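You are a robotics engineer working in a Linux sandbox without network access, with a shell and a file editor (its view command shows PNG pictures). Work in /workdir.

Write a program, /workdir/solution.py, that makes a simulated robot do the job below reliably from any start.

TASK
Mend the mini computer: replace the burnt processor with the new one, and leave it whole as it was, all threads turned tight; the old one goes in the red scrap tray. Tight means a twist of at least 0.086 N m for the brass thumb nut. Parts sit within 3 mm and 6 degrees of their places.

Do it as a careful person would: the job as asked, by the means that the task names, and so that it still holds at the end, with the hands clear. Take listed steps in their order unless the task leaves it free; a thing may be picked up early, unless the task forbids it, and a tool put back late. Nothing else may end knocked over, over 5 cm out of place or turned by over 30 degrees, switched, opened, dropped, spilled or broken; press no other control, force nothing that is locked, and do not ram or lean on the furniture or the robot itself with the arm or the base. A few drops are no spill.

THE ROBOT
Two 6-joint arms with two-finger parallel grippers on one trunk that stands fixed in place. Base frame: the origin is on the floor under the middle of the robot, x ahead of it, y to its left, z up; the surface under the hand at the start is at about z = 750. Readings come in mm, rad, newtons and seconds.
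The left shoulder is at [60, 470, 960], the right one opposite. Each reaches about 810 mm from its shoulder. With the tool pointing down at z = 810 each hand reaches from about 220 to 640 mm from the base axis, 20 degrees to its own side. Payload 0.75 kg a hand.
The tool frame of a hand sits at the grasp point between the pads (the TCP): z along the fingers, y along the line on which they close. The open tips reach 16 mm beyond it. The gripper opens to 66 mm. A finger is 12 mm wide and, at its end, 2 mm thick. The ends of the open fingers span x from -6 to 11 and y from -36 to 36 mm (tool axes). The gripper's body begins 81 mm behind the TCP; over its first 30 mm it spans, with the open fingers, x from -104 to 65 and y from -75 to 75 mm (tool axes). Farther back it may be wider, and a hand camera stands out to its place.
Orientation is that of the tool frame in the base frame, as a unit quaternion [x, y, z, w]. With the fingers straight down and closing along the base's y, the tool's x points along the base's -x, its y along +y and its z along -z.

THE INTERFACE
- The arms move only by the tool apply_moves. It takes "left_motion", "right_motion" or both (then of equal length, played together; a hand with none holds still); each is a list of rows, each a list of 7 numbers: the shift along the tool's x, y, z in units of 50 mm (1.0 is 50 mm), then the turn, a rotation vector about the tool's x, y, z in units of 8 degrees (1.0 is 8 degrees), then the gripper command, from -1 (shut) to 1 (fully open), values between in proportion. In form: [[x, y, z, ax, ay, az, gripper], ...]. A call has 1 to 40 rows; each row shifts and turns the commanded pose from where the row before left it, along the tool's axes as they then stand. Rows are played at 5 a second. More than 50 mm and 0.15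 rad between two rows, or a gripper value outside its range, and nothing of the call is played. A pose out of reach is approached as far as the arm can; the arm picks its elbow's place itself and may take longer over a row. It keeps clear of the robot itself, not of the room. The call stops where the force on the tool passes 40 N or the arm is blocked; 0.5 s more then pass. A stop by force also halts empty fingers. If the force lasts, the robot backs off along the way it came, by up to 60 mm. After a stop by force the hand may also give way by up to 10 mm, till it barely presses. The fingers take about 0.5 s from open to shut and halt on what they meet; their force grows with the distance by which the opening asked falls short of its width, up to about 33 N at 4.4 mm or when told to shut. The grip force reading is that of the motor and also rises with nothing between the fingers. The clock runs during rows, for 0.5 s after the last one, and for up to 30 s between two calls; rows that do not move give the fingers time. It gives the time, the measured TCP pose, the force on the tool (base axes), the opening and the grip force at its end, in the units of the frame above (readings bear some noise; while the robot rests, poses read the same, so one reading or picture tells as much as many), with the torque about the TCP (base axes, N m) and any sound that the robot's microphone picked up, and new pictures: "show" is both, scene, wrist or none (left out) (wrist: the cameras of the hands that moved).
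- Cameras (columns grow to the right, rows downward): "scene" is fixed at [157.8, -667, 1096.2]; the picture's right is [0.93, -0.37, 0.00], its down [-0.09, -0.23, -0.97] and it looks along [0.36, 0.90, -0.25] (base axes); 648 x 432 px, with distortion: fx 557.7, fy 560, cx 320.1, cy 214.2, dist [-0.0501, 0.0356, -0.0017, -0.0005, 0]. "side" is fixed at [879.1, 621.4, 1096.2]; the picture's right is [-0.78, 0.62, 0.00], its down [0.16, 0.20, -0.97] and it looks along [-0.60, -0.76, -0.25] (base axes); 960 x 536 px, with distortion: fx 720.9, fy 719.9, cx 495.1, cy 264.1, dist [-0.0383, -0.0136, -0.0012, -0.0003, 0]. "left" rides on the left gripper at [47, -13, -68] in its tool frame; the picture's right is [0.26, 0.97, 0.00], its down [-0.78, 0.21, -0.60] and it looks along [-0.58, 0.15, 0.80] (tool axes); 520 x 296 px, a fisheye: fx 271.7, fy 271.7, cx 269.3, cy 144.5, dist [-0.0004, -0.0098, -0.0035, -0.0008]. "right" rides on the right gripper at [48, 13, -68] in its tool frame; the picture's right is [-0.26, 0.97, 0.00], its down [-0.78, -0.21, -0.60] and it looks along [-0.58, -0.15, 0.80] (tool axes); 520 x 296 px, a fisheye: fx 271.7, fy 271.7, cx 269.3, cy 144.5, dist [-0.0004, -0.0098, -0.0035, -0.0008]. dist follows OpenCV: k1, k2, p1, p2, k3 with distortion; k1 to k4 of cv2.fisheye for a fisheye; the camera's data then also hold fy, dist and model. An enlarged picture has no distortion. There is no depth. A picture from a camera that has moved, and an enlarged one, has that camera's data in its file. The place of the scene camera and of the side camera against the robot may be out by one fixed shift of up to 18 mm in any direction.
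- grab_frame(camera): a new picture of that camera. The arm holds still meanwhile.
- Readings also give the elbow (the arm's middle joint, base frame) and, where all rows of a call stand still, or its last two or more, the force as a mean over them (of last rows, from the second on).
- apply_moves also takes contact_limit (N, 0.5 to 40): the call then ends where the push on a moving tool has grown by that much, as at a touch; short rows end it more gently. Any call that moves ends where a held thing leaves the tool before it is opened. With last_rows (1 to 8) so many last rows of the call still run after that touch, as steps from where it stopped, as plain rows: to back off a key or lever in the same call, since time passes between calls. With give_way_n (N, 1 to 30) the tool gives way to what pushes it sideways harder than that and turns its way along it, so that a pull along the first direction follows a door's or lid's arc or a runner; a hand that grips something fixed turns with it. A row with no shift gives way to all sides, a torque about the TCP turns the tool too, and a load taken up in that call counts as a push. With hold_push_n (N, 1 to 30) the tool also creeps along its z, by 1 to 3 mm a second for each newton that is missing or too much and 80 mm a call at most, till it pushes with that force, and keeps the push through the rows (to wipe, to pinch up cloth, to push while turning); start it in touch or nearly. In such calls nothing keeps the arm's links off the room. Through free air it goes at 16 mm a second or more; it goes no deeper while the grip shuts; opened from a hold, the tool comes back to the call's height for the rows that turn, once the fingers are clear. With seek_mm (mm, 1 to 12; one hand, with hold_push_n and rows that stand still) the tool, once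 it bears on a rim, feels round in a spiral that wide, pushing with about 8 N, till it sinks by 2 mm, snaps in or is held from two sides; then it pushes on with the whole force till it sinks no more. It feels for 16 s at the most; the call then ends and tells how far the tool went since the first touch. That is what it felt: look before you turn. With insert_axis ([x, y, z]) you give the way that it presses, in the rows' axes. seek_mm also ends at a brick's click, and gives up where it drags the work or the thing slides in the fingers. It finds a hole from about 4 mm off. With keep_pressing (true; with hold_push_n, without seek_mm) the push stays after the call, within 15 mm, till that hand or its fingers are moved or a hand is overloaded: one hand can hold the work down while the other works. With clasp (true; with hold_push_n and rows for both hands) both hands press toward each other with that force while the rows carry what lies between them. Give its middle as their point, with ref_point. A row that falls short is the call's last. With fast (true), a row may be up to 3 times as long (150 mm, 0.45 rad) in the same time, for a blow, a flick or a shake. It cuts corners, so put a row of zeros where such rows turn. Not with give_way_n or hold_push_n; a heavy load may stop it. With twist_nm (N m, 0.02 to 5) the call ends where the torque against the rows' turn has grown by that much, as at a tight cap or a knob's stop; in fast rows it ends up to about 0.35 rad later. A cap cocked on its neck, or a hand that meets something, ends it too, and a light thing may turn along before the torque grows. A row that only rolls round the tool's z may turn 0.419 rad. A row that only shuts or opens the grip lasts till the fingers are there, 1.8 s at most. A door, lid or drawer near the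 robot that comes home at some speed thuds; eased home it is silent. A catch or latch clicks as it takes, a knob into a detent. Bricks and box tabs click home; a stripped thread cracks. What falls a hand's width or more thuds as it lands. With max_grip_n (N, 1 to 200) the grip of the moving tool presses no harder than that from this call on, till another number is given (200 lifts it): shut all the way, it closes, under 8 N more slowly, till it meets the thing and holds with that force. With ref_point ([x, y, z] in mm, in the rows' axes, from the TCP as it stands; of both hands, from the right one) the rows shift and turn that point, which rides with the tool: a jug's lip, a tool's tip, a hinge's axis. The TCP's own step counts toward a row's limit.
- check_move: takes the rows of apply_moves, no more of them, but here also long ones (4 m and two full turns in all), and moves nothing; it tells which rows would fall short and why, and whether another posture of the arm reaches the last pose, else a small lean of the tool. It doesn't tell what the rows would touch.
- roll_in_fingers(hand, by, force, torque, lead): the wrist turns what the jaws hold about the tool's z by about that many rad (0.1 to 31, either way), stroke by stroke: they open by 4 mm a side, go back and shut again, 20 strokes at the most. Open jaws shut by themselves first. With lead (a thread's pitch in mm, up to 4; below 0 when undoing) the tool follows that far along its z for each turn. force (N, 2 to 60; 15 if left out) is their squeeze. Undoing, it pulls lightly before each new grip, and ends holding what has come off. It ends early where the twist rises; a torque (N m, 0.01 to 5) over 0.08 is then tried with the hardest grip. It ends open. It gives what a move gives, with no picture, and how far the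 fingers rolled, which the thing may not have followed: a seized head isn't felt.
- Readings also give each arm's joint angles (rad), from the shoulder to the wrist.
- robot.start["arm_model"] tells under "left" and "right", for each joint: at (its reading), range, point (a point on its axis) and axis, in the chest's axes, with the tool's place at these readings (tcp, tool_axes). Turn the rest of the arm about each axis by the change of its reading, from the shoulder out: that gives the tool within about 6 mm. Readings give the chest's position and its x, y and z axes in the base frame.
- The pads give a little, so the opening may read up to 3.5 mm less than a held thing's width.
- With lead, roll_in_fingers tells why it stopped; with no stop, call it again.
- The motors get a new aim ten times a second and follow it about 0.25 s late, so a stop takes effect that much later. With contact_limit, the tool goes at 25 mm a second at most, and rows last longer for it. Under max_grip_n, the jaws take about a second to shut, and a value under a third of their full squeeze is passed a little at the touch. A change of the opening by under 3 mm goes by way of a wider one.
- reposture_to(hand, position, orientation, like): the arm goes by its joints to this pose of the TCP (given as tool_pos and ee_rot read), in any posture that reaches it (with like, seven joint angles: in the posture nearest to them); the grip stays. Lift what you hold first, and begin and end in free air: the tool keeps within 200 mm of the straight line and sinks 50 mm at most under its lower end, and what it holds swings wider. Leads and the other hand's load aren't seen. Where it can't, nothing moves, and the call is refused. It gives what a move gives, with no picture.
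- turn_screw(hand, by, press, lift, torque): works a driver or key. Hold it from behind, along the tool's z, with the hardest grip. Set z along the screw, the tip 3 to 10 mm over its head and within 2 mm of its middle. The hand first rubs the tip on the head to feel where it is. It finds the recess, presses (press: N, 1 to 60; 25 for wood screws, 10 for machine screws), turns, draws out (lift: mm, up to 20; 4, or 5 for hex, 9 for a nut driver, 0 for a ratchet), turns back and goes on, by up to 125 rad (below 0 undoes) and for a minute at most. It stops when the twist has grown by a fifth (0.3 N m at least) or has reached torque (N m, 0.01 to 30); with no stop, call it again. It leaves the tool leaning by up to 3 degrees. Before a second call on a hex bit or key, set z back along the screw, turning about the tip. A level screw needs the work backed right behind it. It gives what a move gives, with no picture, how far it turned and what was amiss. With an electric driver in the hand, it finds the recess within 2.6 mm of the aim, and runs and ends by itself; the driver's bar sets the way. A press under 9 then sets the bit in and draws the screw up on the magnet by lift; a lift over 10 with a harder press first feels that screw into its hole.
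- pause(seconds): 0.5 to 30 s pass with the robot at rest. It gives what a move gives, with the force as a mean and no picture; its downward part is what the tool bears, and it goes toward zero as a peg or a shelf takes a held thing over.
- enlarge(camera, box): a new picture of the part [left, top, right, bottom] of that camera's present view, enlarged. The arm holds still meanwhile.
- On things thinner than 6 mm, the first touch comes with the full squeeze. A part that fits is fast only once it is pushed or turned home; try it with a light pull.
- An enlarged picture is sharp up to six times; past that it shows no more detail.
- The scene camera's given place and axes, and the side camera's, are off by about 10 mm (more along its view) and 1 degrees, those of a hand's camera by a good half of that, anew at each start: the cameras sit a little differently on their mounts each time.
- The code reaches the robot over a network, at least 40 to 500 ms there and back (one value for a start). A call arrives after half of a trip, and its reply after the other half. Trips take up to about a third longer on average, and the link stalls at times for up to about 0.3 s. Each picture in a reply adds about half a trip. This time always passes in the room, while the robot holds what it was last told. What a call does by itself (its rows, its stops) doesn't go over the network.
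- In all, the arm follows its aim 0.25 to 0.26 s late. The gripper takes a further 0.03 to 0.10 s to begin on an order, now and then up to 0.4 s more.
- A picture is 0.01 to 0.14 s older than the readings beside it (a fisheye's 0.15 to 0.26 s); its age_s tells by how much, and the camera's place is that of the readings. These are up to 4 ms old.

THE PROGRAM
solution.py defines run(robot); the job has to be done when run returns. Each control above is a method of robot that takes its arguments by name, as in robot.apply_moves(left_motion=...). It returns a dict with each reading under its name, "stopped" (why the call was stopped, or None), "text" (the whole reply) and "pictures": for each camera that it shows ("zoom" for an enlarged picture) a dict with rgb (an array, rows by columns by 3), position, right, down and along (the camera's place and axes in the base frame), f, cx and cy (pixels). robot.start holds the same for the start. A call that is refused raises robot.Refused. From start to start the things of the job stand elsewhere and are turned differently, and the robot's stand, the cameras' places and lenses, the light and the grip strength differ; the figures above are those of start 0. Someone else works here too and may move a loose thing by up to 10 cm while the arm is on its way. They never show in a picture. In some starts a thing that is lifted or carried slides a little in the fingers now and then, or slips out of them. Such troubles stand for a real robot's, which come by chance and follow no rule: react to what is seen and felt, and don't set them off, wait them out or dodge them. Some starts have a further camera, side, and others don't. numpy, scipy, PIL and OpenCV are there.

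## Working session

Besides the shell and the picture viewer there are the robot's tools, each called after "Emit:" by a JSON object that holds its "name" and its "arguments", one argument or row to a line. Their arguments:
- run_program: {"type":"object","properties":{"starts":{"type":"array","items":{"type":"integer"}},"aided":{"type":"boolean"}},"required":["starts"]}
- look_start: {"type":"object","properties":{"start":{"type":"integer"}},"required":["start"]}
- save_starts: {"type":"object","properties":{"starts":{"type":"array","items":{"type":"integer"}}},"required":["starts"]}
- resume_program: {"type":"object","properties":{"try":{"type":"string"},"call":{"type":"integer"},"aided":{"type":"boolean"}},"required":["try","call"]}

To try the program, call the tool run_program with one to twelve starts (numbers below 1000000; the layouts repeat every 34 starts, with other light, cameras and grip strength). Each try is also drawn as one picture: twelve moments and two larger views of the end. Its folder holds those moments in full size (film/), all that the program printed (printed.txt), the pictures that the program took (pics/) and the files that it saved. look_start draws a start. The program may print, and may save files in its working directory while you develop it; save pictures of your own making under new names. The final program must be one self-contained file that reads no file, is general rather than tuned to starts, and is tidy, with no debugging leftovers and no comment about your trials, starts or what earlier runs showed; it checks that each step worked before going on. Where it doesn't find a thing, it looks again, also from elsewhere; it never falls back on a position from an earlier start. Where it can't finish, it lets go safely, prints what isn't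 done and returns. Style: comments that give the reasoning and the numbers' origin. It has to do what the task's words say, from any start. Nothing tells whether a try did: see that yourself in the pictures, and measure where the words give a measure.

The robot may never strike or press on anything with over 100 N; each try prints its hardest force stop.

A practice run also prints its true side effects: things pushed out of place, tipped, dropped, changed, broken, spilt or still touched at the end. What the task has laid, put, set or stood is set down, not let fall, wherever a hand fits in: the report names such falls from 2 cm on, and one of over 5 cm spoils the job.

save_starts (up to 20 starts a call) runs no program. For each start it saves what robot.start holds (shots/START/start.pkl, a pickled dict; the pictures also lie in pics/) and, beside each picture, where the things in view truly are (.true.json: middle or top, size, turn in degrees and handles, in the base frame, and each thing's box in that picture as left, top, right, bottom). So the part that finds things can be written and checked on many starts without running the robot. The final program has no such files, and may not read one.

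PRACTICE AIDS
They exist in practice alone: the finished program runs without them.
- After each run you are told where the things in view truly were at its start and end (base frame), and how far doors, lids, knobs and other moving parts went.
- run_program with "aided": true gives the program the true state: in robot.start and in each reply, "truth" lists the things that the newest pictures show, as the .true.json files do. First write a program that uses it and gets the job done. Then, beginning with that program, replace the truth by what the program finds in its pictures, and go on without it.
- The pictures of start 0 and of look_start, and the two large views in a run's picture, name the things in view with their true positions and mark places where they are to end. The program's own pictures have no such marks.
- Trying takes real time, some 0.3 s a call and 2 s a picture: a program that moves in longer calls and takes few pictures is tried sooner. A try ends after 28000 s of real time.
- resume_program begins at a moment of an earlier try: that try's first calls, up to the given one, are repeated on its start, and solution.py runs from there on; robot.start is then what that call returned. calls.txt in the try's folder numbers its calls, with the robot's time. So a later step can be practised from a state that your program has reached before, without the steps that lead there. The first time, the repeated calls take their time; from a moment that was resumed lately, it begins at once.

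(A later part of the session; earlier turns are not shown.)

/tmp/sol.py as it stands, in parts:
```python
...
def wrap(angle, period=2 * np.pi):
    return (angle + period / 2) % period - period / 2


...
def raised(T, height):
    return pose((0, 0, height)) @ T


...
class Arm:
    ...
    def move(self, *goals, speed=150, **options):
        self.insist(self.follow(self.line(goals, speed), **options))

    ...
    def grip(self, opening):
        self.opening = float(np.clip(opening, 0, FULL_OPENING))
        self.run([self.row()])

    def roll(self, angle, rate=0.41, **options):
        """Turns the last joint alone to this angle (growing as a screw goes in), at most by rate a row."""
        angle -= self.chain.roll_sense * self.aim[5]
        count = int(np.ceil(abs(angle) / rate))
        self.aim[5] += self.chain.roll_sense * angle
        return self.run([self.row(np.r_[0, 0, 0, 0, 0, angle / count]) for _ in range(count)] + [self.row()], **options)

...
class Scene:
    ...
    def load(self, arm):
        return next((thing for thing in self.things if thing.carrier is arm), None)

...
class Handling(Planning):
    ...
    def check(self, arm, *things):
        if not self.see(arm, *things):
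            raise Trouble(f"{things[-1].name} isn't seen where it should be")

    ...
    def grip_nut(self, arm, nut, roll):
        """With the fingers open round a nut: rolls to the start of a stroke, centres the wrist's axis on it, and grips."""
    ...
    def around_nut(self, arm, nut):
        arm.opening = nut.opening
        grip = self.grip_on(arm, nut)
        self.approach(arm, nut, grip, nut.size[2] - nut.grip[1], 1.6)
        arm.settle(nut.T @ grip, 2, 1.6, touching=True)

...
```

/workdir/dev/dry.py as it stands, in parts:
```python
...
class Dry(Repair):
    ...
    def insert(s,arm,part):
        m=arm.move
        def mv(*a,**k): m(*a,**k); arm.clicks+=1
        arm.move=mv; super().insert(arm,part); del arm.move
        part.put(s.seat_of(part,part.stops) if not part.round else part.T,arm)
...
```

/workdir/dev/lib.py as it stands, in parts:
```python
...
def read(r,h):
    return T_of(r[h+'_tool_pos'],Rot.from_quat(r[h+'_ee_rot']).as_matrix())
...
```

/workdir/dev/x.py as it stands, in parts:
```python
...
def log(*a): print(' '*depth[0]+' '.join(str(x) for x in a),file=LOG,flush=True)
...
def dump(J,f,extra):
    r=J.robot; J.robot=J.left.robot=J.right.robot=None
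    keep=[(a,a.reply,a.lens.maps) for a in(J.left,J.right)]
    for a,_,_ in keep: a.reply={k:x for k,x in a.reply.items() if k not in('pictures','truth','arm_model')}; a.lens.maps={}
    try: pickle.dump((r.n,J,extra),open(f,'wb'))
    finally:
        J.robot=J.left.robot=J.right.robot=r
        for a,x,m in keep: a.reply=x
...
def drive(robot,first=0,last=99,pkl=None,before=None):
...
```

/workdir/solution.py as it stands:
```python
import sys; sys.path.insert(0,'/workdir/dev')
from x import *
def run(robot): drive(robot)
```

View /tmp/m.png

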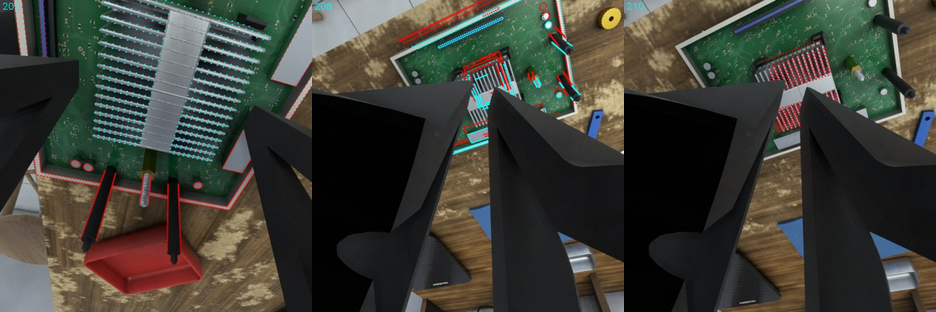

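```bash
cd /workdir; cat runs/028_start3/solution.py; for s in 3 31 4; do echo == $s; grep -v "fit\|move" runs/028_start$s/log.txt | tail -32 | cut -c1-150; done
```

```text
import sys; sys.path.insert(0,'/workdir/dev')
from x import *
def run(robot):
    SAVE['pickles']=False
    J=drive(robot,0,3); R=J.robot; a=J.left; D=[]
    def yaw(nut):
        R.grab_frame(camera='left')
        c=[t for t in R.truth if t['name']=='opened mini computer'][0]
        n=[t for t in R.truth if 'nut' in t['name']]
        n=min(n,key=lambda t:np.hypot(*(np.array(t['centre'][:2])-nut.T[:2,3]))) if n else None
        return (n and n['yaw']),c['yaw']
    def rec(tag,nut,look=True,mean=True):
        r0=a.reply
        if mean: a.run([a.row()]*3)
        y=yaw(nut) if look else (None,None)
        snd=[l for r in (r0,a.reply) for l in r['text'].split('\n') if 'heard' in l]
        D.append(dict(tag=tag,q=a.rolled,aim=a.chain.roll_sense*a.aim[5],m0=r0['left_torque'][2],m=a.reply['left_torque'][2],nut=y[0],comp=y[1],snd=snd,t=R.t))
        log('REC',D[-1]); pickle.dump(D,open('D.pkl','wb'))
    n0,n1=J.nuts
    J.around_nut(a,n0); J.grip_nut(a,n0,-2.7); rec('grip',n0)
    for k in range(56): a.roll(-2.7+0.1*(k+1),0.05); rec('tighten',n0,k%3==2,False)
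    for k in range(24): a.roll(2.9-0.1*(k+1),0.05); rec('loosen',n0,k%3==2,False)
    a.grip(28); a.move(raised(a.T,22))
    J.around_nut(a,n1); J.grip_nut(a,n1,0.); rec('grip1',n1)
    for nm in (.09,.12,.15,.2,.3):
        r=a.take(R.roll_in_fingers(hand='left',by=4,force=30,torque=nm,lead=.7)); a.lose_aim(); log(r['text'][:900])
        a.opening=28; rec('stop %.2f'%nm,n1)
        J.grip_nut(a,n1,0.)
== 3
fingers rolled: 0.332
strokes: 2
stopped: the twist at the wrist rose to the torque asked for
REC {'tag': 'stop 0.20', 'q': np.float64(1.037), 'aim': np.float64(1.037), 'm0': -0.05, 'm': -0.05, 'nut': 148.0, 'comp': -148.0, 'snd': [], 't': 316.
223 roll 0.00 {} -> -0.002 [0.13, 0.29, 0.03] gap 27.1
## 227 roll_in_fingers {'hand': 'left', 'by': 4, 'force': 30, 'torque': 0.3, 'lead': 0.7} ['fingers rolled: 1.012', 'strokes: 2', 'stopped: the twist 
time_s: 336.4
left_tool_pos: [411.5, 56.9, 823.8]
left_ee_rot: [0.909, 0.416, -0.014, 0.002]
left_force: [-9.2, 10.4, -1.0]
left_mean force: [-8.08, 9.27, -0.4]
left_torque: [-0.09, -0.26, -0.02]
left_finger_gap: 27.8
left_grasp_force: 0.1
left_joint angles: [0.855, 0.819, 0.0, 1.084, 0.028, 1.244, -1.436]
left_elbow: [231.3, 277.9, 1121.3]
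right_tool_pos: [337.5, -425.4, 1021.4]
right_ee_rot: [0.0, 1.0, 0.005, 0.001]
right_force: [-0.3, -0.2, 0.0]
right_mean force: [-0.09, 0.01, 0.15]
right_torque: [-0.01, 0.02, -0.01]
right_finger_gap: 65.9
right_grasp_force: 0.0
right_joint angles: [0.152, -0.25, 0.0, 1.967, 0.01, 1.421, 0.15]
right_elbow: [44.5, -471.1, 1265.0]
chest position: [-0.2, -0.0, 959.9]
chest axes: [[1.0, 0.0, 0.0], [0.0, 1.0, 0.0], [0.0, 0.0, 1.0]]
fingers rolled: 1.012
strokes: 2
stopped: the twist at the wrist rose to the torque asked for
REC {'tag': 'stop 0.30', 'q': np.float64(1.436), 'aim': np.float64(1.436), 'm0': -0.02, 'm': -0.05, 'nut': 135.0, 'comp': -148.0, 'snd': [], 't': 337.
230 roll 0.00 {} -> 0.003 [0.19, 0.23, -0.01] gap 27.8
== 31
fingers rolled: 0.506
strokes: 2
stopped: the twist at the wrist rose to the torque asked for
REC {'tag': 'stop 0.20', 'q': np.float64(0.51), 'aim': np.float64(0.51), 'm0': -0.06, 'm': -0.07, 'nut': -143.0, 'comp': -85.0, 'snd': [], 't': 267.1}
204 roll 0.00 {} -> -0.007 [0.1, 0.3, 0.02] gap 27.3
## 211 roll_in_fingers {'hand': 'left', 'by': 4, 'force': 30, 'torque': 0.3, 'lead': 0.7} ['fingers rolled: 1.518', 'strokes: 2', 'stopped: the twist 
time_s: 291.7
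left_tool_pos: [403.8, 177.9, 818.8]
left_ee_rot: [0.965, 0.26, -0.016, -0.002]
left_force: [-0.9, 0.8, 0.0]
left_mean force: [-0.84, 0.8, -0.5]
left_torque: [-0.12, -0.17, -0.01]
left_finger_gap: 26.9
left_grasp_force: 0.0
left_joint angles: [0.695, 0.545, 0.0, 1.618, 0.026, 1.0, -1.936]
left_elbow: [218.9, 338.2, 1185.7]
right_tool_pos: [335.0, -425.0, 1019.5]
right_ee_rot: [0.003, 1.0, 0.011, 0.001]
right_force: [0.1, -0.3, -0.3]
right_mean force: [0.05, -0.18, 0.22]
right_torque: [0.02, -0.04, 0.02]
right_finger_gap: 66.3
right_grasp_force: 0.1
right_joint angles: [0.148, -0.257, 0.0, 1.981, 0.021, 1.414, 0.148]
right_elbow: [41.8, -471.3, 1266.2]
chest position: [-0.0, -0.2, 960.1]
chest axes: [[1.0, 0.0, 0.0], [0.0, 1.0, 0.0], [0.0, 0.0, 1.0]]
fingers rolled: 1.518
strokes: 2
stopped: the twist at the wrist rose to the torque asked for
REC {'tag': 'stop 0.30', 'q': np.float64(1.932), 'aim': np.float64(1.936), 'm0': -0.01, 'm': 0.03, 'nut': -174.0, 'comp': -87.0, 'snd': [], 't': 292.8
214 roll 0.00 {} -> 0.005 [-0.11, -0.25, -0.09] gap 27.8
== 4
fingers rolled: 0.541
strokes: 2
stopped: the twist at the wrist rose to the torque asked for
REC {'tag': 'stop 0.20', 'q': np.float64(0.981), 'aim': np.float64(0.981), 'm0': -0.03, 'm': -0.01, 'nut': -135.0, 'comp': -76.0, 'snd': [], 't': 286.
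209 roll 0.00 {} -> 0.003 [-0.13, -0.14, 0.0] gap 27.2
## 212 roll_in_fingers {'hand': 'left', 'by': 4, 'force': 30, 'torque': 0.3, 'lead': 0.7} ['fingers rolled: 1.815', 'strokes: 2', 'stopped: the grip s
time_s: 310.7
left_tool_pos: [433.0, 108.1, 826.0]
left_ee_rot: [0.958, -0.287, -0.001, -0.009]
left_force: [-4.3, 3.0, 0.8]
left_mean force: [-3.99, 3.9, 1.27]
left_torque: [-0.04, -0.02, 0.01]
left_finger_gap: 0.1
left_grasp_force: 25.6
left_joint angles: [0.777, 0.735, 0.0, 1.236, -0.017, 1.18, -2.939]
left_elbow: [237.4, 295.4, 1144.6]
right_tool_pos: [336.3, -423.6, 1020.3]
right_ee_rot: [0.0, 1.0, 0.01, 0.002]
right_force: [-0.2, 0.9, -0.7]
right_mean force: [0.27, -0.19, 0.07]
right_torque: [0.01, -0.04, 0.0]
right_finger_gap: 65.8
right_grasp_force: 0.3
right_joint angles: [0.152, -0.253, 0.0, 1.976, 0.021, 1.415, 0.148]
right_elbow: [42.4, -473.1, 1263.3]
chest position: [0.0, -0.0, 960.1]
chest axes: [[1.0, 0.0, 0.0], [0.0, 1.0, 0.0], [0.0, 0.0, 1.0]]
fingers rolled: 1.815
strokes: 2
stopped: the grip shut on nothing
REC {'tag': 'stop 0.30', 'q': np.float64(2.939), 'aim': np.float64(2.939), 'm0': 0.01, 'm': -0.03, 'nut': -169.0, 'comp': -79.0, 'snd': [], 't': 312.6
215 roll 0.00 {} -> 0.031 [-0.13, -0.08, -0.28] gap 27.4
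```

```bash
cd /workdir; for s in 1 8 19 13 31 40 45 22; do echo "=== $s $(grep -o 'grip 0 -> [0-9.]* [0-9.]*' runs/029_start$s/log.txt | awk '{s+=$5;n++}END{print s/n}')"; awk '/> [0-9]+ t[0-9]+ unscrew/{p=1; printf "\n--- "} /set_down/{p=0} p&&/ roll -2.70/{ printf "R%s ", $(NF-2) } p&&/ roll 2.70/{ printf "f%s ", $(NF-2) } p&&/fit nut/{match($0,/SEAT \[[^]]*\]/); s=substr($0,RSTART+6,RLENGTH-7); n=split(s,a," "); printf "(z%s)", a[n]}' runs/029_start$s/log.txt; echo; done | cut -c1-300
```

```text
=== 1 32.9224

--- (z-0.6)(z0.4)f0.00 (z0.2)R-0.05 f0.00 (z0.4)R-0.03 f-0.03 (z0.5)R-0.06 f0.02 (z1.5)R-0.09 f0.05 (z2.)R-0.03 f0.02 (z2.6)R-0.04 f0.08 (z3.3)R-0.03 f0.08 (z4.1)R0.00 (z10.3)
--- (z0.)(z0.1)f0.01 (z0.4)R-0.04 f0.00 (z1.)R-0.09 f0.03 (z1.5)R-0.02 f0.04 (z2.1)R-0.05 f0.08 (z2.7)R-0.06 f-0.02 (z2.9)R-0.04 f0.02 (z3.9)R-0.11 (z3.7)f0.06 (z4.3)R-0.03 (z11.2)
=== 8 31.032

--- (z0.)(z0.4)f0.01 (z0.)R-0.08 f0.02 (z0.8)R-0.05 f0.06 (z0.8)R-0.06 f0.02 (z1.2)R0.00 f0.07 (z2.)R-0.05 f0.04 (z2.5)R-0.00 f0.05 (z3.3)R-0.04 f-0.00 (z4.1)R-0.02 (z12.)
--- (z-0.1)(z-0.1)f-0.00 (z-0.)R-0.04 f0.01 (z0.2)R0.03 f-0.01 (z0.4)R-0.10 f0.04 (z1.)R-0.03 f0.03 (z1.5)R-0.06 f-0.00 (z2.4)R0.03 f0.06 (z3.2)R-0.00 f0.03 (z3.6)R0.01 f0.05 (z4.)R-0.00 (z11.5)
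=== 19 32.963

--- (z-0.1)(z0.2)f-0.04 (z0.3)R-0.07 f0.07 (z0.2)R0.04 f0.05 (z0.4)R-0.12 f0.06 (z1.3)R0.01 f0.06 (z1.8)R-0.12 f-0.05 (z2.6)R0.01 f-0.04 (z3.)R-0.11 f0.04 (z3.6)R0.06 f0.08 (z4.)R-0.11 (z9.8)
--- (z-0.4)(z-0.3)f-0.01 (z-0.4)R-0.05 f0.02 (z-0.)R-0.04 f-0.03 (z0.5)R-0.08 f0.03 (z1.2)R-0.05 f-0.02 (z2.)R-0.05 f0.04 (z2.7)R-0.03 f-0.03 (z3.3)R-0.12 f0.02 (z4.1)R-0.04 (z12.6)
=== 13 32.9087

--- (z-0.1)(z0.3)f-0.04 (z-0.2)R-0.07 f-0.02 (z0.1)R0.05 f0.06 (z0.5)R-0.09 f-0.03 (z1.1)R-0.08 f0.02 (z1.7)R-0.08 f0.01 (z2.2)R-0.13 f0.09 (z3.)R-0.07 f0.00 (z3.5)R-0.05 f0.01 (z3.7)R-0.01 f0.04 (z3.7)R0.04 (z8.9)
--- (z-0.2)(z-0.4)f0.02 (z-0.3)R-0.06 f0.05 (z0.2)R-0.02 f0.01 (z0.8)R-0.02 f0.06 (z1.2)R-0.07 f0.10 (z1.9)R-0.04 f0.01 (z2.5)R-0.04 f0.04 (z2.9)R-0.08 f0.05 (z3.4)R-0.06 f0.03 (z3.8)R0.01 (z11.2)
=== 31 32.9684

--- (z-0.4)(z-0.5)f0.08 (z0.)R-0.11 f0.00 (z0.)R-0.16 f0.13 (z0.9)R-0.06 f0.10 (z1.3)R0.01 f-0.08 (z2.7)R-0.11 f0.10 (z2.7)R-0.12 f0.11 (z3.2)R0.00 f0.10 (z4.1)R-0.09 (z9.9)
--- (z-0.2)(z-0.3)(z-0.3)f-0.02 (z0.2)R0.00 f0.03 (z0.5)R0.00 f0.03 (z0.6)R-0.08 f0.10 (z1.3)R-0.11 f-0.00 (z2.1)R-0.09 f0.08 (z2.3)R-0.06 f-0.03 (z3.4)R0.04 f0.04 (z4.3)R-0.08 (z10.1)
=== 40 30.9932

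--- (z-0.3)(z0.2)f0.06 (z0.6)R-0.06 f0.07 (z0.5)R-0.02 f-0.04 (z0.8)R-0.09 f-0.03 (z1.3)R-0.05 f0.08 (z2.1)R-0.05 f0.05 (z2.6)R-0.03 f0.08 (z3.4)R-0.10 f0.02 (z3.9)R0.05 (z8.4)
--- (z-0.5)(z-0.3)f-0.03 (z-0.1)R0.01 f0.04 (z0.3)R0.02 f-0.02 (z1.1)R-0.02 f0.03 (z1.6)R0.00 f0.04 (z2.1)R-0.08 f0.04 (z2.7)R-0.03 f0.06 (z3.3)R-0.07 f0.04 (z4.)R0.02 (z11.8)
=== 45 32.9354

--- (z-0.2)(z0.4)f0.09 (z0.8)R0.03 f-0.07 (z0.3)R-0.03 f-0.04 (z1.)R-0.05 f0.07 (z1.4)R-0.06 f0.05 (z2.3)R-0.03 f0.02 (z2.8)R0.01 f-0.04 (z3.5)R0.03 f0.06 (z4.2)R-0.05 (z10.7)
--- (z-0.3)(z-0.3)f0.02 (z-0.6)R-0.06 f0.03 (z-0.4)R-0.04 f0.09 (z0.8)R-0.04 f-0.01 (z1.5)R0.01 f0.05 (z2.4)R-0.05 f0.06 (z2.7)R-0.05 f-0.02 (z3.3)R-0.02 f-0.01 (z4.1)R-0.06 (z9.6)
=== 22 32.0458

--- (z-0.5)(z-0.3)f0.06 (z0.5)R-0.11 f0.01 (z0.8)R-0.08 f0.02 (z0.8)R-0.02 f-0.00 (z1.6)R-0.10 f-0.01 (z1.9)R-0.03 f-0.01 (z3.1)R-0.04 f0.05 (z3.9)R0.01 (z4.)f0.02 (z3.6)R0.02 f0.01 (z4.3)R-0.05 (z12.9)
--- (z-0.7)(z-0.5)f-0.01 (z0.2)R-0.07 f-0.01 (z0.6)R0.00 f-0.02 (z1.2)R-0.11 f-0.01 (z1.3)R-0.02 f0.06 (z2.)R-0.06 f0.06 (z2.5)R-0.09 f0.05 (z3.3)R-0.09 f0.07 (z3.9)R-0.10 (z10.4)
```

```bash
cd /workdir; python - <<'E'
import pickle,glob,numpy as np
np.set_printoptions(linewidth=220,precision=2,suppress=True)
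for s in (3,31,4):
    D=pickle.load(open(f'runs/028_start{s}/D.pkl','rb'))
    print('==',s,'grip',D[0]['m'],D[0]['nut'],D[0]['comp'])
    t=[d for d in D if d['tag']=='tighten']; l=[d for d in D if d['tag']=='loosen']
    print('T',np.array([d['m'] for d in t])); print('nut',[ (d['nut'],d['comp']) for d in t if d['nut'] is not None])
    print('L',np.array([d['m'] for d in l])); print('nut',[ (d['nut'],d['comp']) for d in l if d['nut'] is not None])
    print([(d['tag'],d['nut'],d['comp']) for d in D[-6:]])
for s in (1,8,19,13,40,45,22):
    fs=sorted(glob.glob(f'runs/029_start{s}/*_v.pkl')); L=open(f'runs/029_start{s}/log.txt').read()
    import re
    c=[int(x) for x in re.findall(r'=== step 1[234] .* call (\d+)',L)]
    for k in c:
        f=[f for f in fs if int(f.split('/')[-1][:3])<=k][-1]; d=pickle.load(open(f,'rb'))
        print(s,k,[(t['name'][:9],t['centre'][2],t['tilt'],t.get('foot_top_z')) for t in d['truth'] if any(n in t['name'] for n in('nut','bar','sink'))])
E
```

```text
== 3 grip 0.01 -148.0 -149.0
T [ 0.05  0.13  0.1   0.1   0.07  0.07  0.04  0.11 -0.01  0.14  0.13  0.13  0.08  0.14  0.11  0.13  0.16  0.18  0.22  0.21  0.25  0.21  0.2   0.28  0.27  0.25  0.28  0.27  0.3   0.3   0.29  0.34  0.29  0.28 -0.01  0.09
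  0.18  0.14 -0.04  0.05  0.19 -0.01  0.13  0.29  0.07  0.09  0.03 -0.01  0.05  0.03  0.06  0.04  0.05  0.   -0.07  0.03]
nut [(-164.0, -149.0), (179.0, -149.0), (172.0, -148.0), (160.0, -148.0), (144.0, -148.0), (127.0, -147.0), (111.0, -146.0), (94.0, -146.0), (77.0, -146.0), (61.0, -146.0), (48.0, -146.0), (47.0, -146.0), (47.0, -146.0), (47.0, -146.0), (47.0, -147.0), (47.0, -148.0), (47.0, -148.0), (47.0, -148.0)]
L [-0.04 -0.02 -0.02 -0.05 -0.03 -0.03 -0.03 -0.04 -0.02 -0.03 -0.03 -0.05  0.    0.01 -0.01  0.01 -0.04 -0.03 -0.01 -0.04 -0.01  0.01 -0.05 -0.03]
nut [(47.0, -148.0), (47.0, -148.0), (47.0, -148.0), (47.0, -148.0), (47.0, -148.0), (47.0, -148.0), (47.0, -148.0), (47.0, -148.0)]
[('grip1', -148.0, -148.0), ('stop 0.09', -165.0, -148.0), ('stop 0.12', -165.0, -148.0), ('stop 0.15', 151.0, -148.0), ('stop 0.20', 148.0, -148.0), ('stop 0.30', 135.0, -148.0)]
== 31 grip 0.0 -91.0 -91.0
T [0.14 0.17 0.17 0.15 0.2  0.18 0.19 0.19 0.18 0.18 0.22 0.18 0.2  0.24 0.18 0.21 0.18 0.25 0.24 0.26 0.26 0.26 0.32 0.32 0.27 0.39 0.32 0.22 0.2  0.2  0.14 0.2  0.25 0.26 0.19 0.18 0.13 0.09 0.19 0.31 0.24 0.2  0.16
 0.11 0.17 0.27 0.3  0.34 0.26 0.2  0.17 0.16 0.23 0.34 0.34 0.25]
nut [(-109.0, -91.0), (-126.0, -90.0), (-143.0, -90.0), (-160.0, -90.0), (-177.0, -90.0), (167.0, -90.0), (151.0, -90.0), (135.0, -90.0), (124.0, -90.0), (123.0, -90.0), (120.0, -90.0), (118.0, -90.0), (117.0, -90.0), (114.0, -90.0), (114.0, -90.0), (112.0, -90.0), (111.0, -90.0), (110.0, -90.0)]
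L [ 0.02 -0.03 -0.23 -0.07 -0.06 -0.13  0.06  0.04  0.04 -0.07 -0.13 -0.01 -0.09 -0.11 -0.07 -0.08  0.06  0.04 -0.07 -0.06 -0.09 -0.12 -0.14 -0.05]
nut [(110.0, -89.0), (113.0, -87.0), (113.0, -87.0), (113.0, -87.0), (113.0, -87.0), (113.0, -87.0), (113.0, -87.0), (113.0, -87.0)]
[('grip1', -85.0, -85.0), ('stop 0.09', -91.0, -85.0), ('stop 0.12', -91.0, -85.0), ('stop 0.15', -108.0, -85.0), ('stop 0.20', -143.0, -85.0), ('stop 0.30', -174.0, -87.0)]
== 4 grip -0.01 -79.0 -79.0
T [0.02 0.05 0.07 0.02 0.06 0.06 0.08 0.07 0.1  0.04 0.1  0.07 0.08 0.08 0.1  0.1  0.12 0.12 0.12 0.08 0.14 0.12 0.18 0.16 0.29 0.17 0.19 0.36 0.32 0.31 0.39 0.32 0.23 0.22 0.14 0.09 0.2  0.39 0.37 0.28 0.21 0.06 0.07
 0.3  0.38 0.31 0.28 0.12 0.09 0.04 0.24 0.27 0.34 0.2  0.16 0.23]
nut [(-95.0, -79.0), (-112.0, -79.0), (-129.0, -79.0), (-146.0, -79.0), (-163.0, -79.0), (-176.0, -79.0), (180.0, -79.0), (164.0, -79.0), (148.0, -79.0), (134.0, -79.0), (127.0, -79.0), (127.0, -80.0), (123.0, -80.0), (122.0, -80.0), (121.0, -80.0), (119.0, -80.0), (118.0, -80.0), (116.0, -80.0)]
L [-0.16 -0.13 -0.11 -0.04 -0.22 -0.16 -0.17 -0.09  0.1  -0.03 -0.07 -0.07  0.01 -0.08 -0.03 -0.09 -0.08  0.   -0.01  0.   -0.13 -0.06 -0.09 -0.08]
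nut [(119.0, -79.0), (127.0, -78.0), (133.0, -78.0), (133.0, -78.0), (133.0, -78.0), (133.0, -78.0), (133.0, -78.0), (133.0, -78.0)]
[('grip1', -75.0, -75.0), ('stop 0.09', -89.0, -76.0), ('stop 0.12', -94.0, -76.0), ('stop 0.15', -110.0, -76.0), ('stop 0.20', -135.0, -76.0), ('stop 0.30', -169.0, -79.0)]
1 355 [('finned he', 786.0, 0, [775.0, 797.0]), ('blue clam', 800.0, 0, [797.0, 803.0]), ('brass thu', 756.0, 0, [750.0, 762.0]), ('brass thu', 756.0, 0, [750.0, 762.0])]
1 451 [('finned he', 786.0, 1, [775.0, 798.0]), ('blue clam', 800.0, 1, [796.0, 804.0]), ('brass thu', 756.0, 0, [750.0, 762.0]), ('brass thu', 808.0, 0, [802.0, 814.0])]
1 526 [('finned he', 786.0, 0, [775.0, 797.0]), ('blue clam', 800.0, 0, [796.0, 803.0]), ('brass thu', 809.0, 0, [803.0, 815.0])]
8 394 [('finned he', 786.0, 0, [775.0, 797.0]), ('blue clam', 800.0, 0, [797.0, 803.0]), ('brass thu', 756.0, 0, [750.0, 762.0])]
8 481 [('finned he', 786.0, 1, [775.0, 798.0]), ('blue clam', 800.0, 1, [796.0, 804.0]), ('brass thu', 808.0, 0, [802.0, 814.0])]
8 579 [('finned he', 786.0, 1, [775.0, 797.0]), ('blue clam', 800.0, 1, [796.0, 803.0]), ('brass thu', 809.0, 0, [803.0, 815.0]), ('brass thu', 808.0, 0, [802.0, 814.0])]
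19 381 [('finned he', 786.0, 0, [775.0, 797.0]), ('blue clam', 800.0, 0, [797.0, 803.0]), ('brass thu', 756.0, 0, [750.0, 762.0]), ('brass thu', 756.0, 0, [750.0, 762.0])]
19 552 [('finned he', 786.0, 1, [775.0, 798.0]), ('blue clam', 800.0, 1, [796.0, 804.0]), ('brass thu', 756.0, 0, [750.0, 762.0]), ('brass thu', 808.0, 0, [802.0, 814.0])]
19 624 [('finned he', 786.0, 1, [775.0, 797.0]), ('blue clam', 800.0, 1, [796.0, 803.0]), ('brass thu', 809.0, 0, [803.0, 815.0]), ('brass thu', 808.0, 0, [802.0, 814.0])]
13 332 [('finned he', 786.0, 0, [775.0, 797.0]), ('blue clam', 800.0, 0, [797.0, 803.0])]
13 420 [('finned he', 786.0, 1, [775.0, 798.0]), ('blue clam', 800.0, 1, [796.0, 804.0]), ('brass thu', 808.0, 0, [802.0, 814.0])]
13 502 [('finned he', 786.0, 1, [775.0, 797.0]), ('blue clam', 800.0, 1, [796.0, 803.0]), ('brass thu', 809.0, 0, [803.0, 815.0])]
40 294 [('finned he', 786.0, 0, [775.0, 797.0]), ('blue clam', 800.0, 0, [797.0, 803.0]), ('brass thu', 756.0, 0, [750.0, 762.0])]
40 388 [('finned he', 786.0, 1, [775.0, 798.0]), ('blue clam', 800.0, 1, [796.0, 804.0]), ('brass thu', 756.0, 0, [750.0, 762.0]), ('brass thu', 808.0, 0, [802.0, 814.0])]
40 464 [('finned he', 786.0, 1, [775.0, 797.0]), ('blue clam', 800.0, 1, [796.0, 803.0]), ('brass thu', 809.0, 0, [803.0, 815.0])]
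45 396 [('finned he', 786.0, 0, [775.0, 797.0]), ('blue clam', 800.0, 0, [797.0, 803.0])]
45 552 [('finned he', 786.0, 1, [775.0, 798.0]), ('blue clam', 800.0, 1, [796.0, 804.0]), ('brass thu', 808.0, 0, [802.0, 814.0])]
45 635 [('finned he', 786.0, 0, [775.0, 797.0]), ('blue clam', 800.0, 0, [796.0, 803.0]), ('brass thu', 809.0, 0, [803.0, 815.0]), ('brass thu', 808.0, 0, [802.0, 814.0])]
22 340 [('finned he', 786.0, 0, [775.0, 797.0]), ('blue clam', 800.0, 0, [797.0, 803.0]), ('brass thu', 756.0, 0, [750.0, 762.0])]
22 424 [('finned he', 786.0, 1, [775.0, 798.0]), ('blue clam', 800.0, 1, [796.0, 804.0]), ('brass thu', 808.0, 0, [802.0, 814.0])]
22 499 [('finned he', 786.0, 1, [775.0, 797.0]), ('blue clam', 800.0, 1, [796.0, 803.0]), ('brass thu', 809.0, 0, [803.0, 815.0]), ('brass thu', 808.0, 0, [802.0, 814.0])]
```

```bash
cd /workdir; cat > solution.py <<'E'
import sys; sys.path.insert(0,'/workdir/dev')
from x import *
def run(robot):
    SAVE['pickles']=False
    J=drive(robot,0,3); R=J.robot; a=J.left; D=[]; ang={}
    def true(nut):
        c=[t for t in R.truth if t['name']=='opened mini computer'][0]
        n=[t for t in R.truth if 'nut' in t['name']]
        n=min(n,key=lambda t:np.hypot(*(np.array(t['centre'][:2])-nut.T[:2,3])))
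        y=(c['yaw']-n['yaw'])*DEG; k=J.nuts.index(nut); ang[k]=ang.get(k,0)+wrap(y-ang.get(k,0))
        b=[t for t in R.truth if 'bar' in t['name']]
        return k,ang[k],n['foot_top_z'],b and b[0]['tilt']
    def rec(tag,nut):
        m=[a.resistance]
        a.run([a.row()]); m.append(a.resistance)
        D.append((tag,*true(nut),a.rolled,np.mean(m),a.gap)); log('REC',D[-1]); pickle.dump(D,open('D.pkl','wb'))
        return np.mean(m)
    def turn_to(tag,nut,goal,step,limit=9):
        J.around_nut(a,nut); k,now,*_=true(nut); s=np.sign(goal-now); hits=0
        for stroke in range(3):
            J.grip_nut(a,nut,-2.7*s)
            while s*a.rolled<2.6 and s*(goal-ang[k])>0.1 and hits<2:
                a.roll(a.rolled+s*min(step,abs(goal-ang[k]),2.75-s*a.rolled),step/2); hits+=rec(tag,nut)>limit
            a.grip(28)
            if hits>=2 or s*(goal-ang[k])<=0.1: break
        a.move(raised(a.T,22)); J.check(a,nut)
    n0,n1=J.nuts
    turn_to('loosen0',n0,-9,.8); turn_to('loosen1',n1,-9,.8)
    turn_to('first0',n0,9,.4,.24); turn_to('second1',n1,9,.4,.24)
    turn_to('back0',n0,-1,.4); turn_to('again1',n1,1.0,.3,.24)
    turn_to('even0',n0,5,.25,.24); turn_to('even1',n1,5,.25,.24); turn_to('last0',n0,5,.25,.24)
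E
```

```text
(no output)
```

Emit:
{"name": "run_program", "arguments": {
  "starts": [4,5,33],
  "aided": true
}}

```text
start 4: the program crashed; ended at 409 s after 340 calls; force stops 0; side effects: none; picture: runs/030_start4/film.png
truly, at the start (base frame, mm): opened mini computer middle [425.0, 152.0, 787.0], turned -79.0 degrees; new processor middle [322.0, 311.0, 764.0], turned -119.0 degrees; finned heat sink middle [425.0, 152.0, 786.0], turned -79.0 degrees; blue clamp bar middle [425.0, 152.0, 800.0], turned -79.0 degrees; fan bracket middle [425.0, 152.0, 814.0], turned -79.0 degrees; red scrap tray top [415.0, -60.0, 754.0], turned -90.0 degrees; red scrap tray middle [415.0, -60.0, 761.0], turned -90.0 degrees; chip rest middle [322.0, 311.0, 756.0], turned -119.0 degrees; kitchen scale tare button middle [584.0, -90.0, 769.0], slid to -0.0 (shut 0.0, open 2.0); microfibre cloth middle [613.0, 238.0, 753.0]; kitchen scale middle [670.0, -35.0, 759.0], turned -90.0 degrees; laptop bottom cover middle [610.0, 543.0, 752.0], turned -95.0 degrees
truly, at the end (base frame, mm): opened mini computer middle [441.0, 146.0, 787.0], turned -88.0 degrees; new processor middle [322.0, 311.0, 764.0], turned -119.0 degrees; finned heat sink middle [441.0, 146.0, 786.0], turned -89.0 degrees; blue clamp bar middle [441.0, 146.0, 800.0], turned -89.0 degrees; brass thumb nut middle [440.0, 192.0, 808.0], turned -25.0 degrees; brass thumb nut middle [442.0, 100.0, 809.0], turned 17.0 degrees; fan bracket middle [437.0, 364.0, 757.0], turned -35.0 degrees; red scrap tray top [415.0, -60.0, 754.0], turned -90.0 degrees; chip rest middle [322.0, 311.0, 756.0], turned -119.0 degrees; microfibre cloth middle [613.0, 238.0, 753.0]; tools drawer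 middle [444.0, 110.0, 587.0], slid to 0.0 (shut 0.0, open 380.0); red scrap tray middle [415.0, -60.0, 761.0], turned -90.0 degrees; kitchen scale tare button middle [584.0, -90.0, 769.0], slid to -0.0 (shut 0.0, open 2.0); cables drawer middle [444.0, 110.0, 497.0], slid to 0.0 (shut 0.0, open 380.0); kitchen scale middle [670.0, -35.0, 759.0], turned -90.0 degrees; steel screw dish middle [750.0, 300.0, 765.0], turned -90.0 degrees
truly, parts that move: kitchen scale tare button slides from 0 (shut) to 2 (open) mm: -0 at the start, -0 to -0 on the way, -0 at the end; fume fan switch slides from 0 (shut) to 12 (open) mm: 0 at the start, 0 to 0 on the way, 0 at the end; fume fan rotor turns from 0 (shut) to 360 (open) degrees: -0 at the start, -0 to -0 on the way, -0 at the end; tools drawer slides from 0 (shut) to 380 (open) mm: 0 at the start, 0 to 0 on the way, 0 at the end; cables drawer slides from 0 (shut) to 380 (open) mm: 0 at the start, 0 to 0 on the way, 0 at the end
done
sim 83.3 pics 26 real 186 cpu 21 MB 438
Traceback (most recent call last):
  File "solution.py", line 30, in run
    turn_to('back0',n0,-1,.4); turn_to('again1',n1,1.0,.3,.24)
    ~~~~~~~^^^^^^^^^^^^^^^^^^
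  File "solution.py", line 21, in turn_to
    J.grip_nut(a,nut,-2.7*s)
    ~~~~~~~~~~^^^^^^^^^^^^^^
  File "/workdir/src/h_handling.py", line 172, in grip_nut
    self.check(arm, nut)
    ~~~~~~~~~~^^^^^^^^^^
  File "/workdir/src/h_handling.py", line 23, in check
    raise Trouble(f"{things[-1].name} isn't seen where it should be")
v.Trouble: a thumb nut isn't seen where it should be

start 5: the program crashed; ended at 457 s after 379 calls; force stops 0; side effects: none; picture: runs/030_start5/film.png
truly, at the start (base frame, mm): opened mini computer middle [451.0, 179.0, 787.0], turned -99.0 degrees; new processor middle [391.0, 360.0, 764.0], turned -91.0 degrees; finned heat sink middle [451.0, 179.0, 786.0], turned -99.0 degrees; blue clamp bar middle [451.0, 179.0, 800.0], turned -99.0 degrees; brass thumb nut middle [458.0, 224.0, 809.0], turned -99.0 degrees; brass thumb nut middle [444.0, 134.0, 809.0], turned -99.0 degrees; fan bracket middle [451.0, 179.0, 814.0], turned -99.0 degrees; red scrap tray top [465.0, -60.0, 754.0], turned -90.0 degrees; red scrap tray middle [465.0, -60.0, 761.0], turned -90.0 degrees; chip rest middle [391.0, 360.0, 756.0], turned -91.0 degrees; kitchen scale tare button middle [634.0, -90.0, 769.0], slid to -0.0 (shut 0.0, open 2.0); kitchen scale middle [720.0, -35.0, 759.0], turned -90.0 degrees; microfibre cloth middle [663.0, 238.0, 753.0]
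truly, at the end (base frame, mm): opened mini computer middle [471.0, 173.0, 787.0], turned -117.0 degrees; new processor middle [391.0, 360.0, 764.0], turned -91.0 degrees; finned heat sink middle [471.0, 173.0, 786.0], turned -118.0 degrees; blue clamp bar middle [471.0, 174.0, 800.0], turned -118.0 degrees; brass thumb nut middle [492.0, 214.0, 808.0], turned -51.0 degrees; brass thumb nut middle [450.0, 132.0, 809.0], turned 86.0 degrees; fan bracket middle [428.0, 481.0, 757.0], turned 1.0 degrees; red scrap tray top [465.0, -60.0, 754.0], turned -90.0 degrees; chip rest middle [391.0, 360.0, 756.0], turned -91.0 degrees; microfibre cloth middle [663.0, 238.0, 753.0]; tools drawer middle [494.0, 110.0, 587.0], slid to 0.0 (shut 0.0, open 380.0); red scrap tray middle [465.0, -60.0, 761.0], turned -90.0 degrees; steel screw dish middle [800.0, 300.0, 765.0], turned -90.0 degrees; cables drawer middle [494.0, 110.0, 497.0], slid to 0.0 (shut 0.0, open 380.0); kitchen scale tare button middle [634.0, -90.0, 769.0], slid to -0.0 (shut 0.0, open 2.0); kitchen scale middle [720.0, -35.0, 759.0], turned -90.0 degrees
truly, parts that move: kitchen scale tare button slides from 0 (shut) to 2 (open) mm: -0 at the start, -0 to -0 on the way, -0 at the end; fume fan switch slides from 0 (shut) to 12 (open) mm: 0 at the start, 0 to 0 on the way, 0 at the end; tools drawer slides from 0 (shut) to 380 (open) mm: 0 at the start, 0 to 0 on the way, 0 at the end; cables drawer slides from 0 (shut) to 380 (open) mm: 0 at the start, 0 to 0 on the way, 0 at the end
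done
sim 69.5 pics 21 real 159 cpu 17 MB 396
Traceback (most recent call last):
  File "solution.py", line 30, in run
    turn_to('back0',n0,-1,.4); turn_to('again1',n1,1.0,.3,.24)
    ~~~~~~~^^^^^^^^^^^^^^^^^^
  File "solution.py", line 21, in turn_to
    J.grip_nut(a,nut,-2.7*s)
    ~~~~~~~~~~^^^^^^^^^^^^^^
  File "/workdir/src/h_handling.py", line 179, in grip_nut
    raise Trouble("the fingers didn't close on the thumb nut")
v.Trouble: the fingers didn't close on the thumb nut

start 33: the program crashed; ended at 573 s after 396 calls; force stops 0; side effects: none; picture: runs/030_start33/film.png
truly, at the start (base frame, mm): opened mini computer middle [383.0, 124.0, 787.0], turned -66.0 degrees; new processor middle [319.0, 329.0, 764.0], turned -94.0 degrees; finned heat sink middle [383.0, 124.0, 786.0], turned -66.0 degrees; blue clamp bar middle [383.0, 124.0, 800.0], turned -66.0 degrees; fan bracket middle [383.0, 124.0, 814.0], turned -66.0 degrees; red scrap tray top [415.0, -60.0, 754.0], turned -90.0 degrees; red scrap tray middle [415.0, -60.0, 761.0], turned -90.0 degrees; chip rest middle [319.0, 329.0, 756.0], turned -94.0 degrees; kitchen scale tare button middle [584.0, -90.0, 769.0], slid to -0.0 (shut 0.0, open 2.0); microfibre cloth middle [613.0, 238.0, 753.0]; laptop bottom cover middle [610.0, 543.0, 752.0], turned -95.0 degrees; kitchen scale middle [670.0, -35.0, 759.0], turned -90.0 degrees; steel screw dish middle [750.0, 300.0, 765.0], turned -90.0 degrees
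truly, at the end (base frame, mm): opened mini computer middle [401.0, 91.0, 787.0], turned -72.0 degrees; new processor middle [319.0, 329.0, 764.0], turned -94.0 degrees; finned heat sink middle [401.0, 91.0, 786.0], turned -72.0 degrees; blue clamp bar middle [400.0, 92.0, 800.0], turned -72.0 degrees; brass thumb nut middle [386.0, 135.0, 808.0], turned 37.0 degrees; brass thumb nut middle [415.0, 47.0, 809.0], turned 1.0 degrees; fan bracket middle [450.0, 348.0, 757.0], turned -76.0 degrees; red scrap tray top [415.0, -60.0, 754.0], turned -90.0 degrees; chip rest middle [319.0, 329.0, 756.0], turned -94.0 degrees; red scrap tray middle [415.0, -60.0, 761.0], turned -90.0 degrees; tools drawer middle [444.0, 110.0, 587.0], slid to 0.0 (shut 0.0, open 380.0); microfibre cloth middle [613.0, 238.0, 753.0]; kitchen scale tare button middle [584.0, -90.0, 769.0], slid to -0.0 (shut 0.0, open 2.0); cables drawer middle [444.0, 110.0, 497.0], slid to 0.0 (shut 0.0, open 380.0); kitchen scale middle [670.0, -35.0, 759.0], turned -90.0 degrees; steel screw dish middle [750.0, 300.0, 765.0], turned -90.0 degrees
truly, parts that move: kitchen scale tare button slides from 0 (shut) to 2 (open) mm: -0 at the start, -0 to -0 on the way, -0 at the end; fume fan switch slides from 0 (shut) to 12 (open) mm: 0 at the start, 0 to 0 on the way, 0 at the end; tools drawer slides from 0 (shut) to 380 (open) mm: 0 at the start, 0 to 0 on the way, 0 at the end; cables drawer slides from 0 (shut) to 380 (open) mm: 0 at the start, 0 to 0 on the way, 0 at the end
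done
sim 101.3 pics 26 real 206 cpu 20 MB 450
Traceback (most recent call last):
  File "solution.py", line 30, in run
    turn_to('back0',n0,-1,.4); turn_to('again1',n1,1.0,.3,.24)
    ~~~~~~~^^^^^^^^^^^^^^^^^^
  File "solution.py", line 21, in turn_to
    J.grip_nut(a,nut,-2.7*s)
    ~~~~~~~~~~^^^^^^^^^^^^^^
  File "/workdir/src/h_handling.py", line 179, in grip_nut
    raise Trouble("the fingers didn't close on the thumb nut")
v.Trouble: the fingers didn't close on the thumb nut
```

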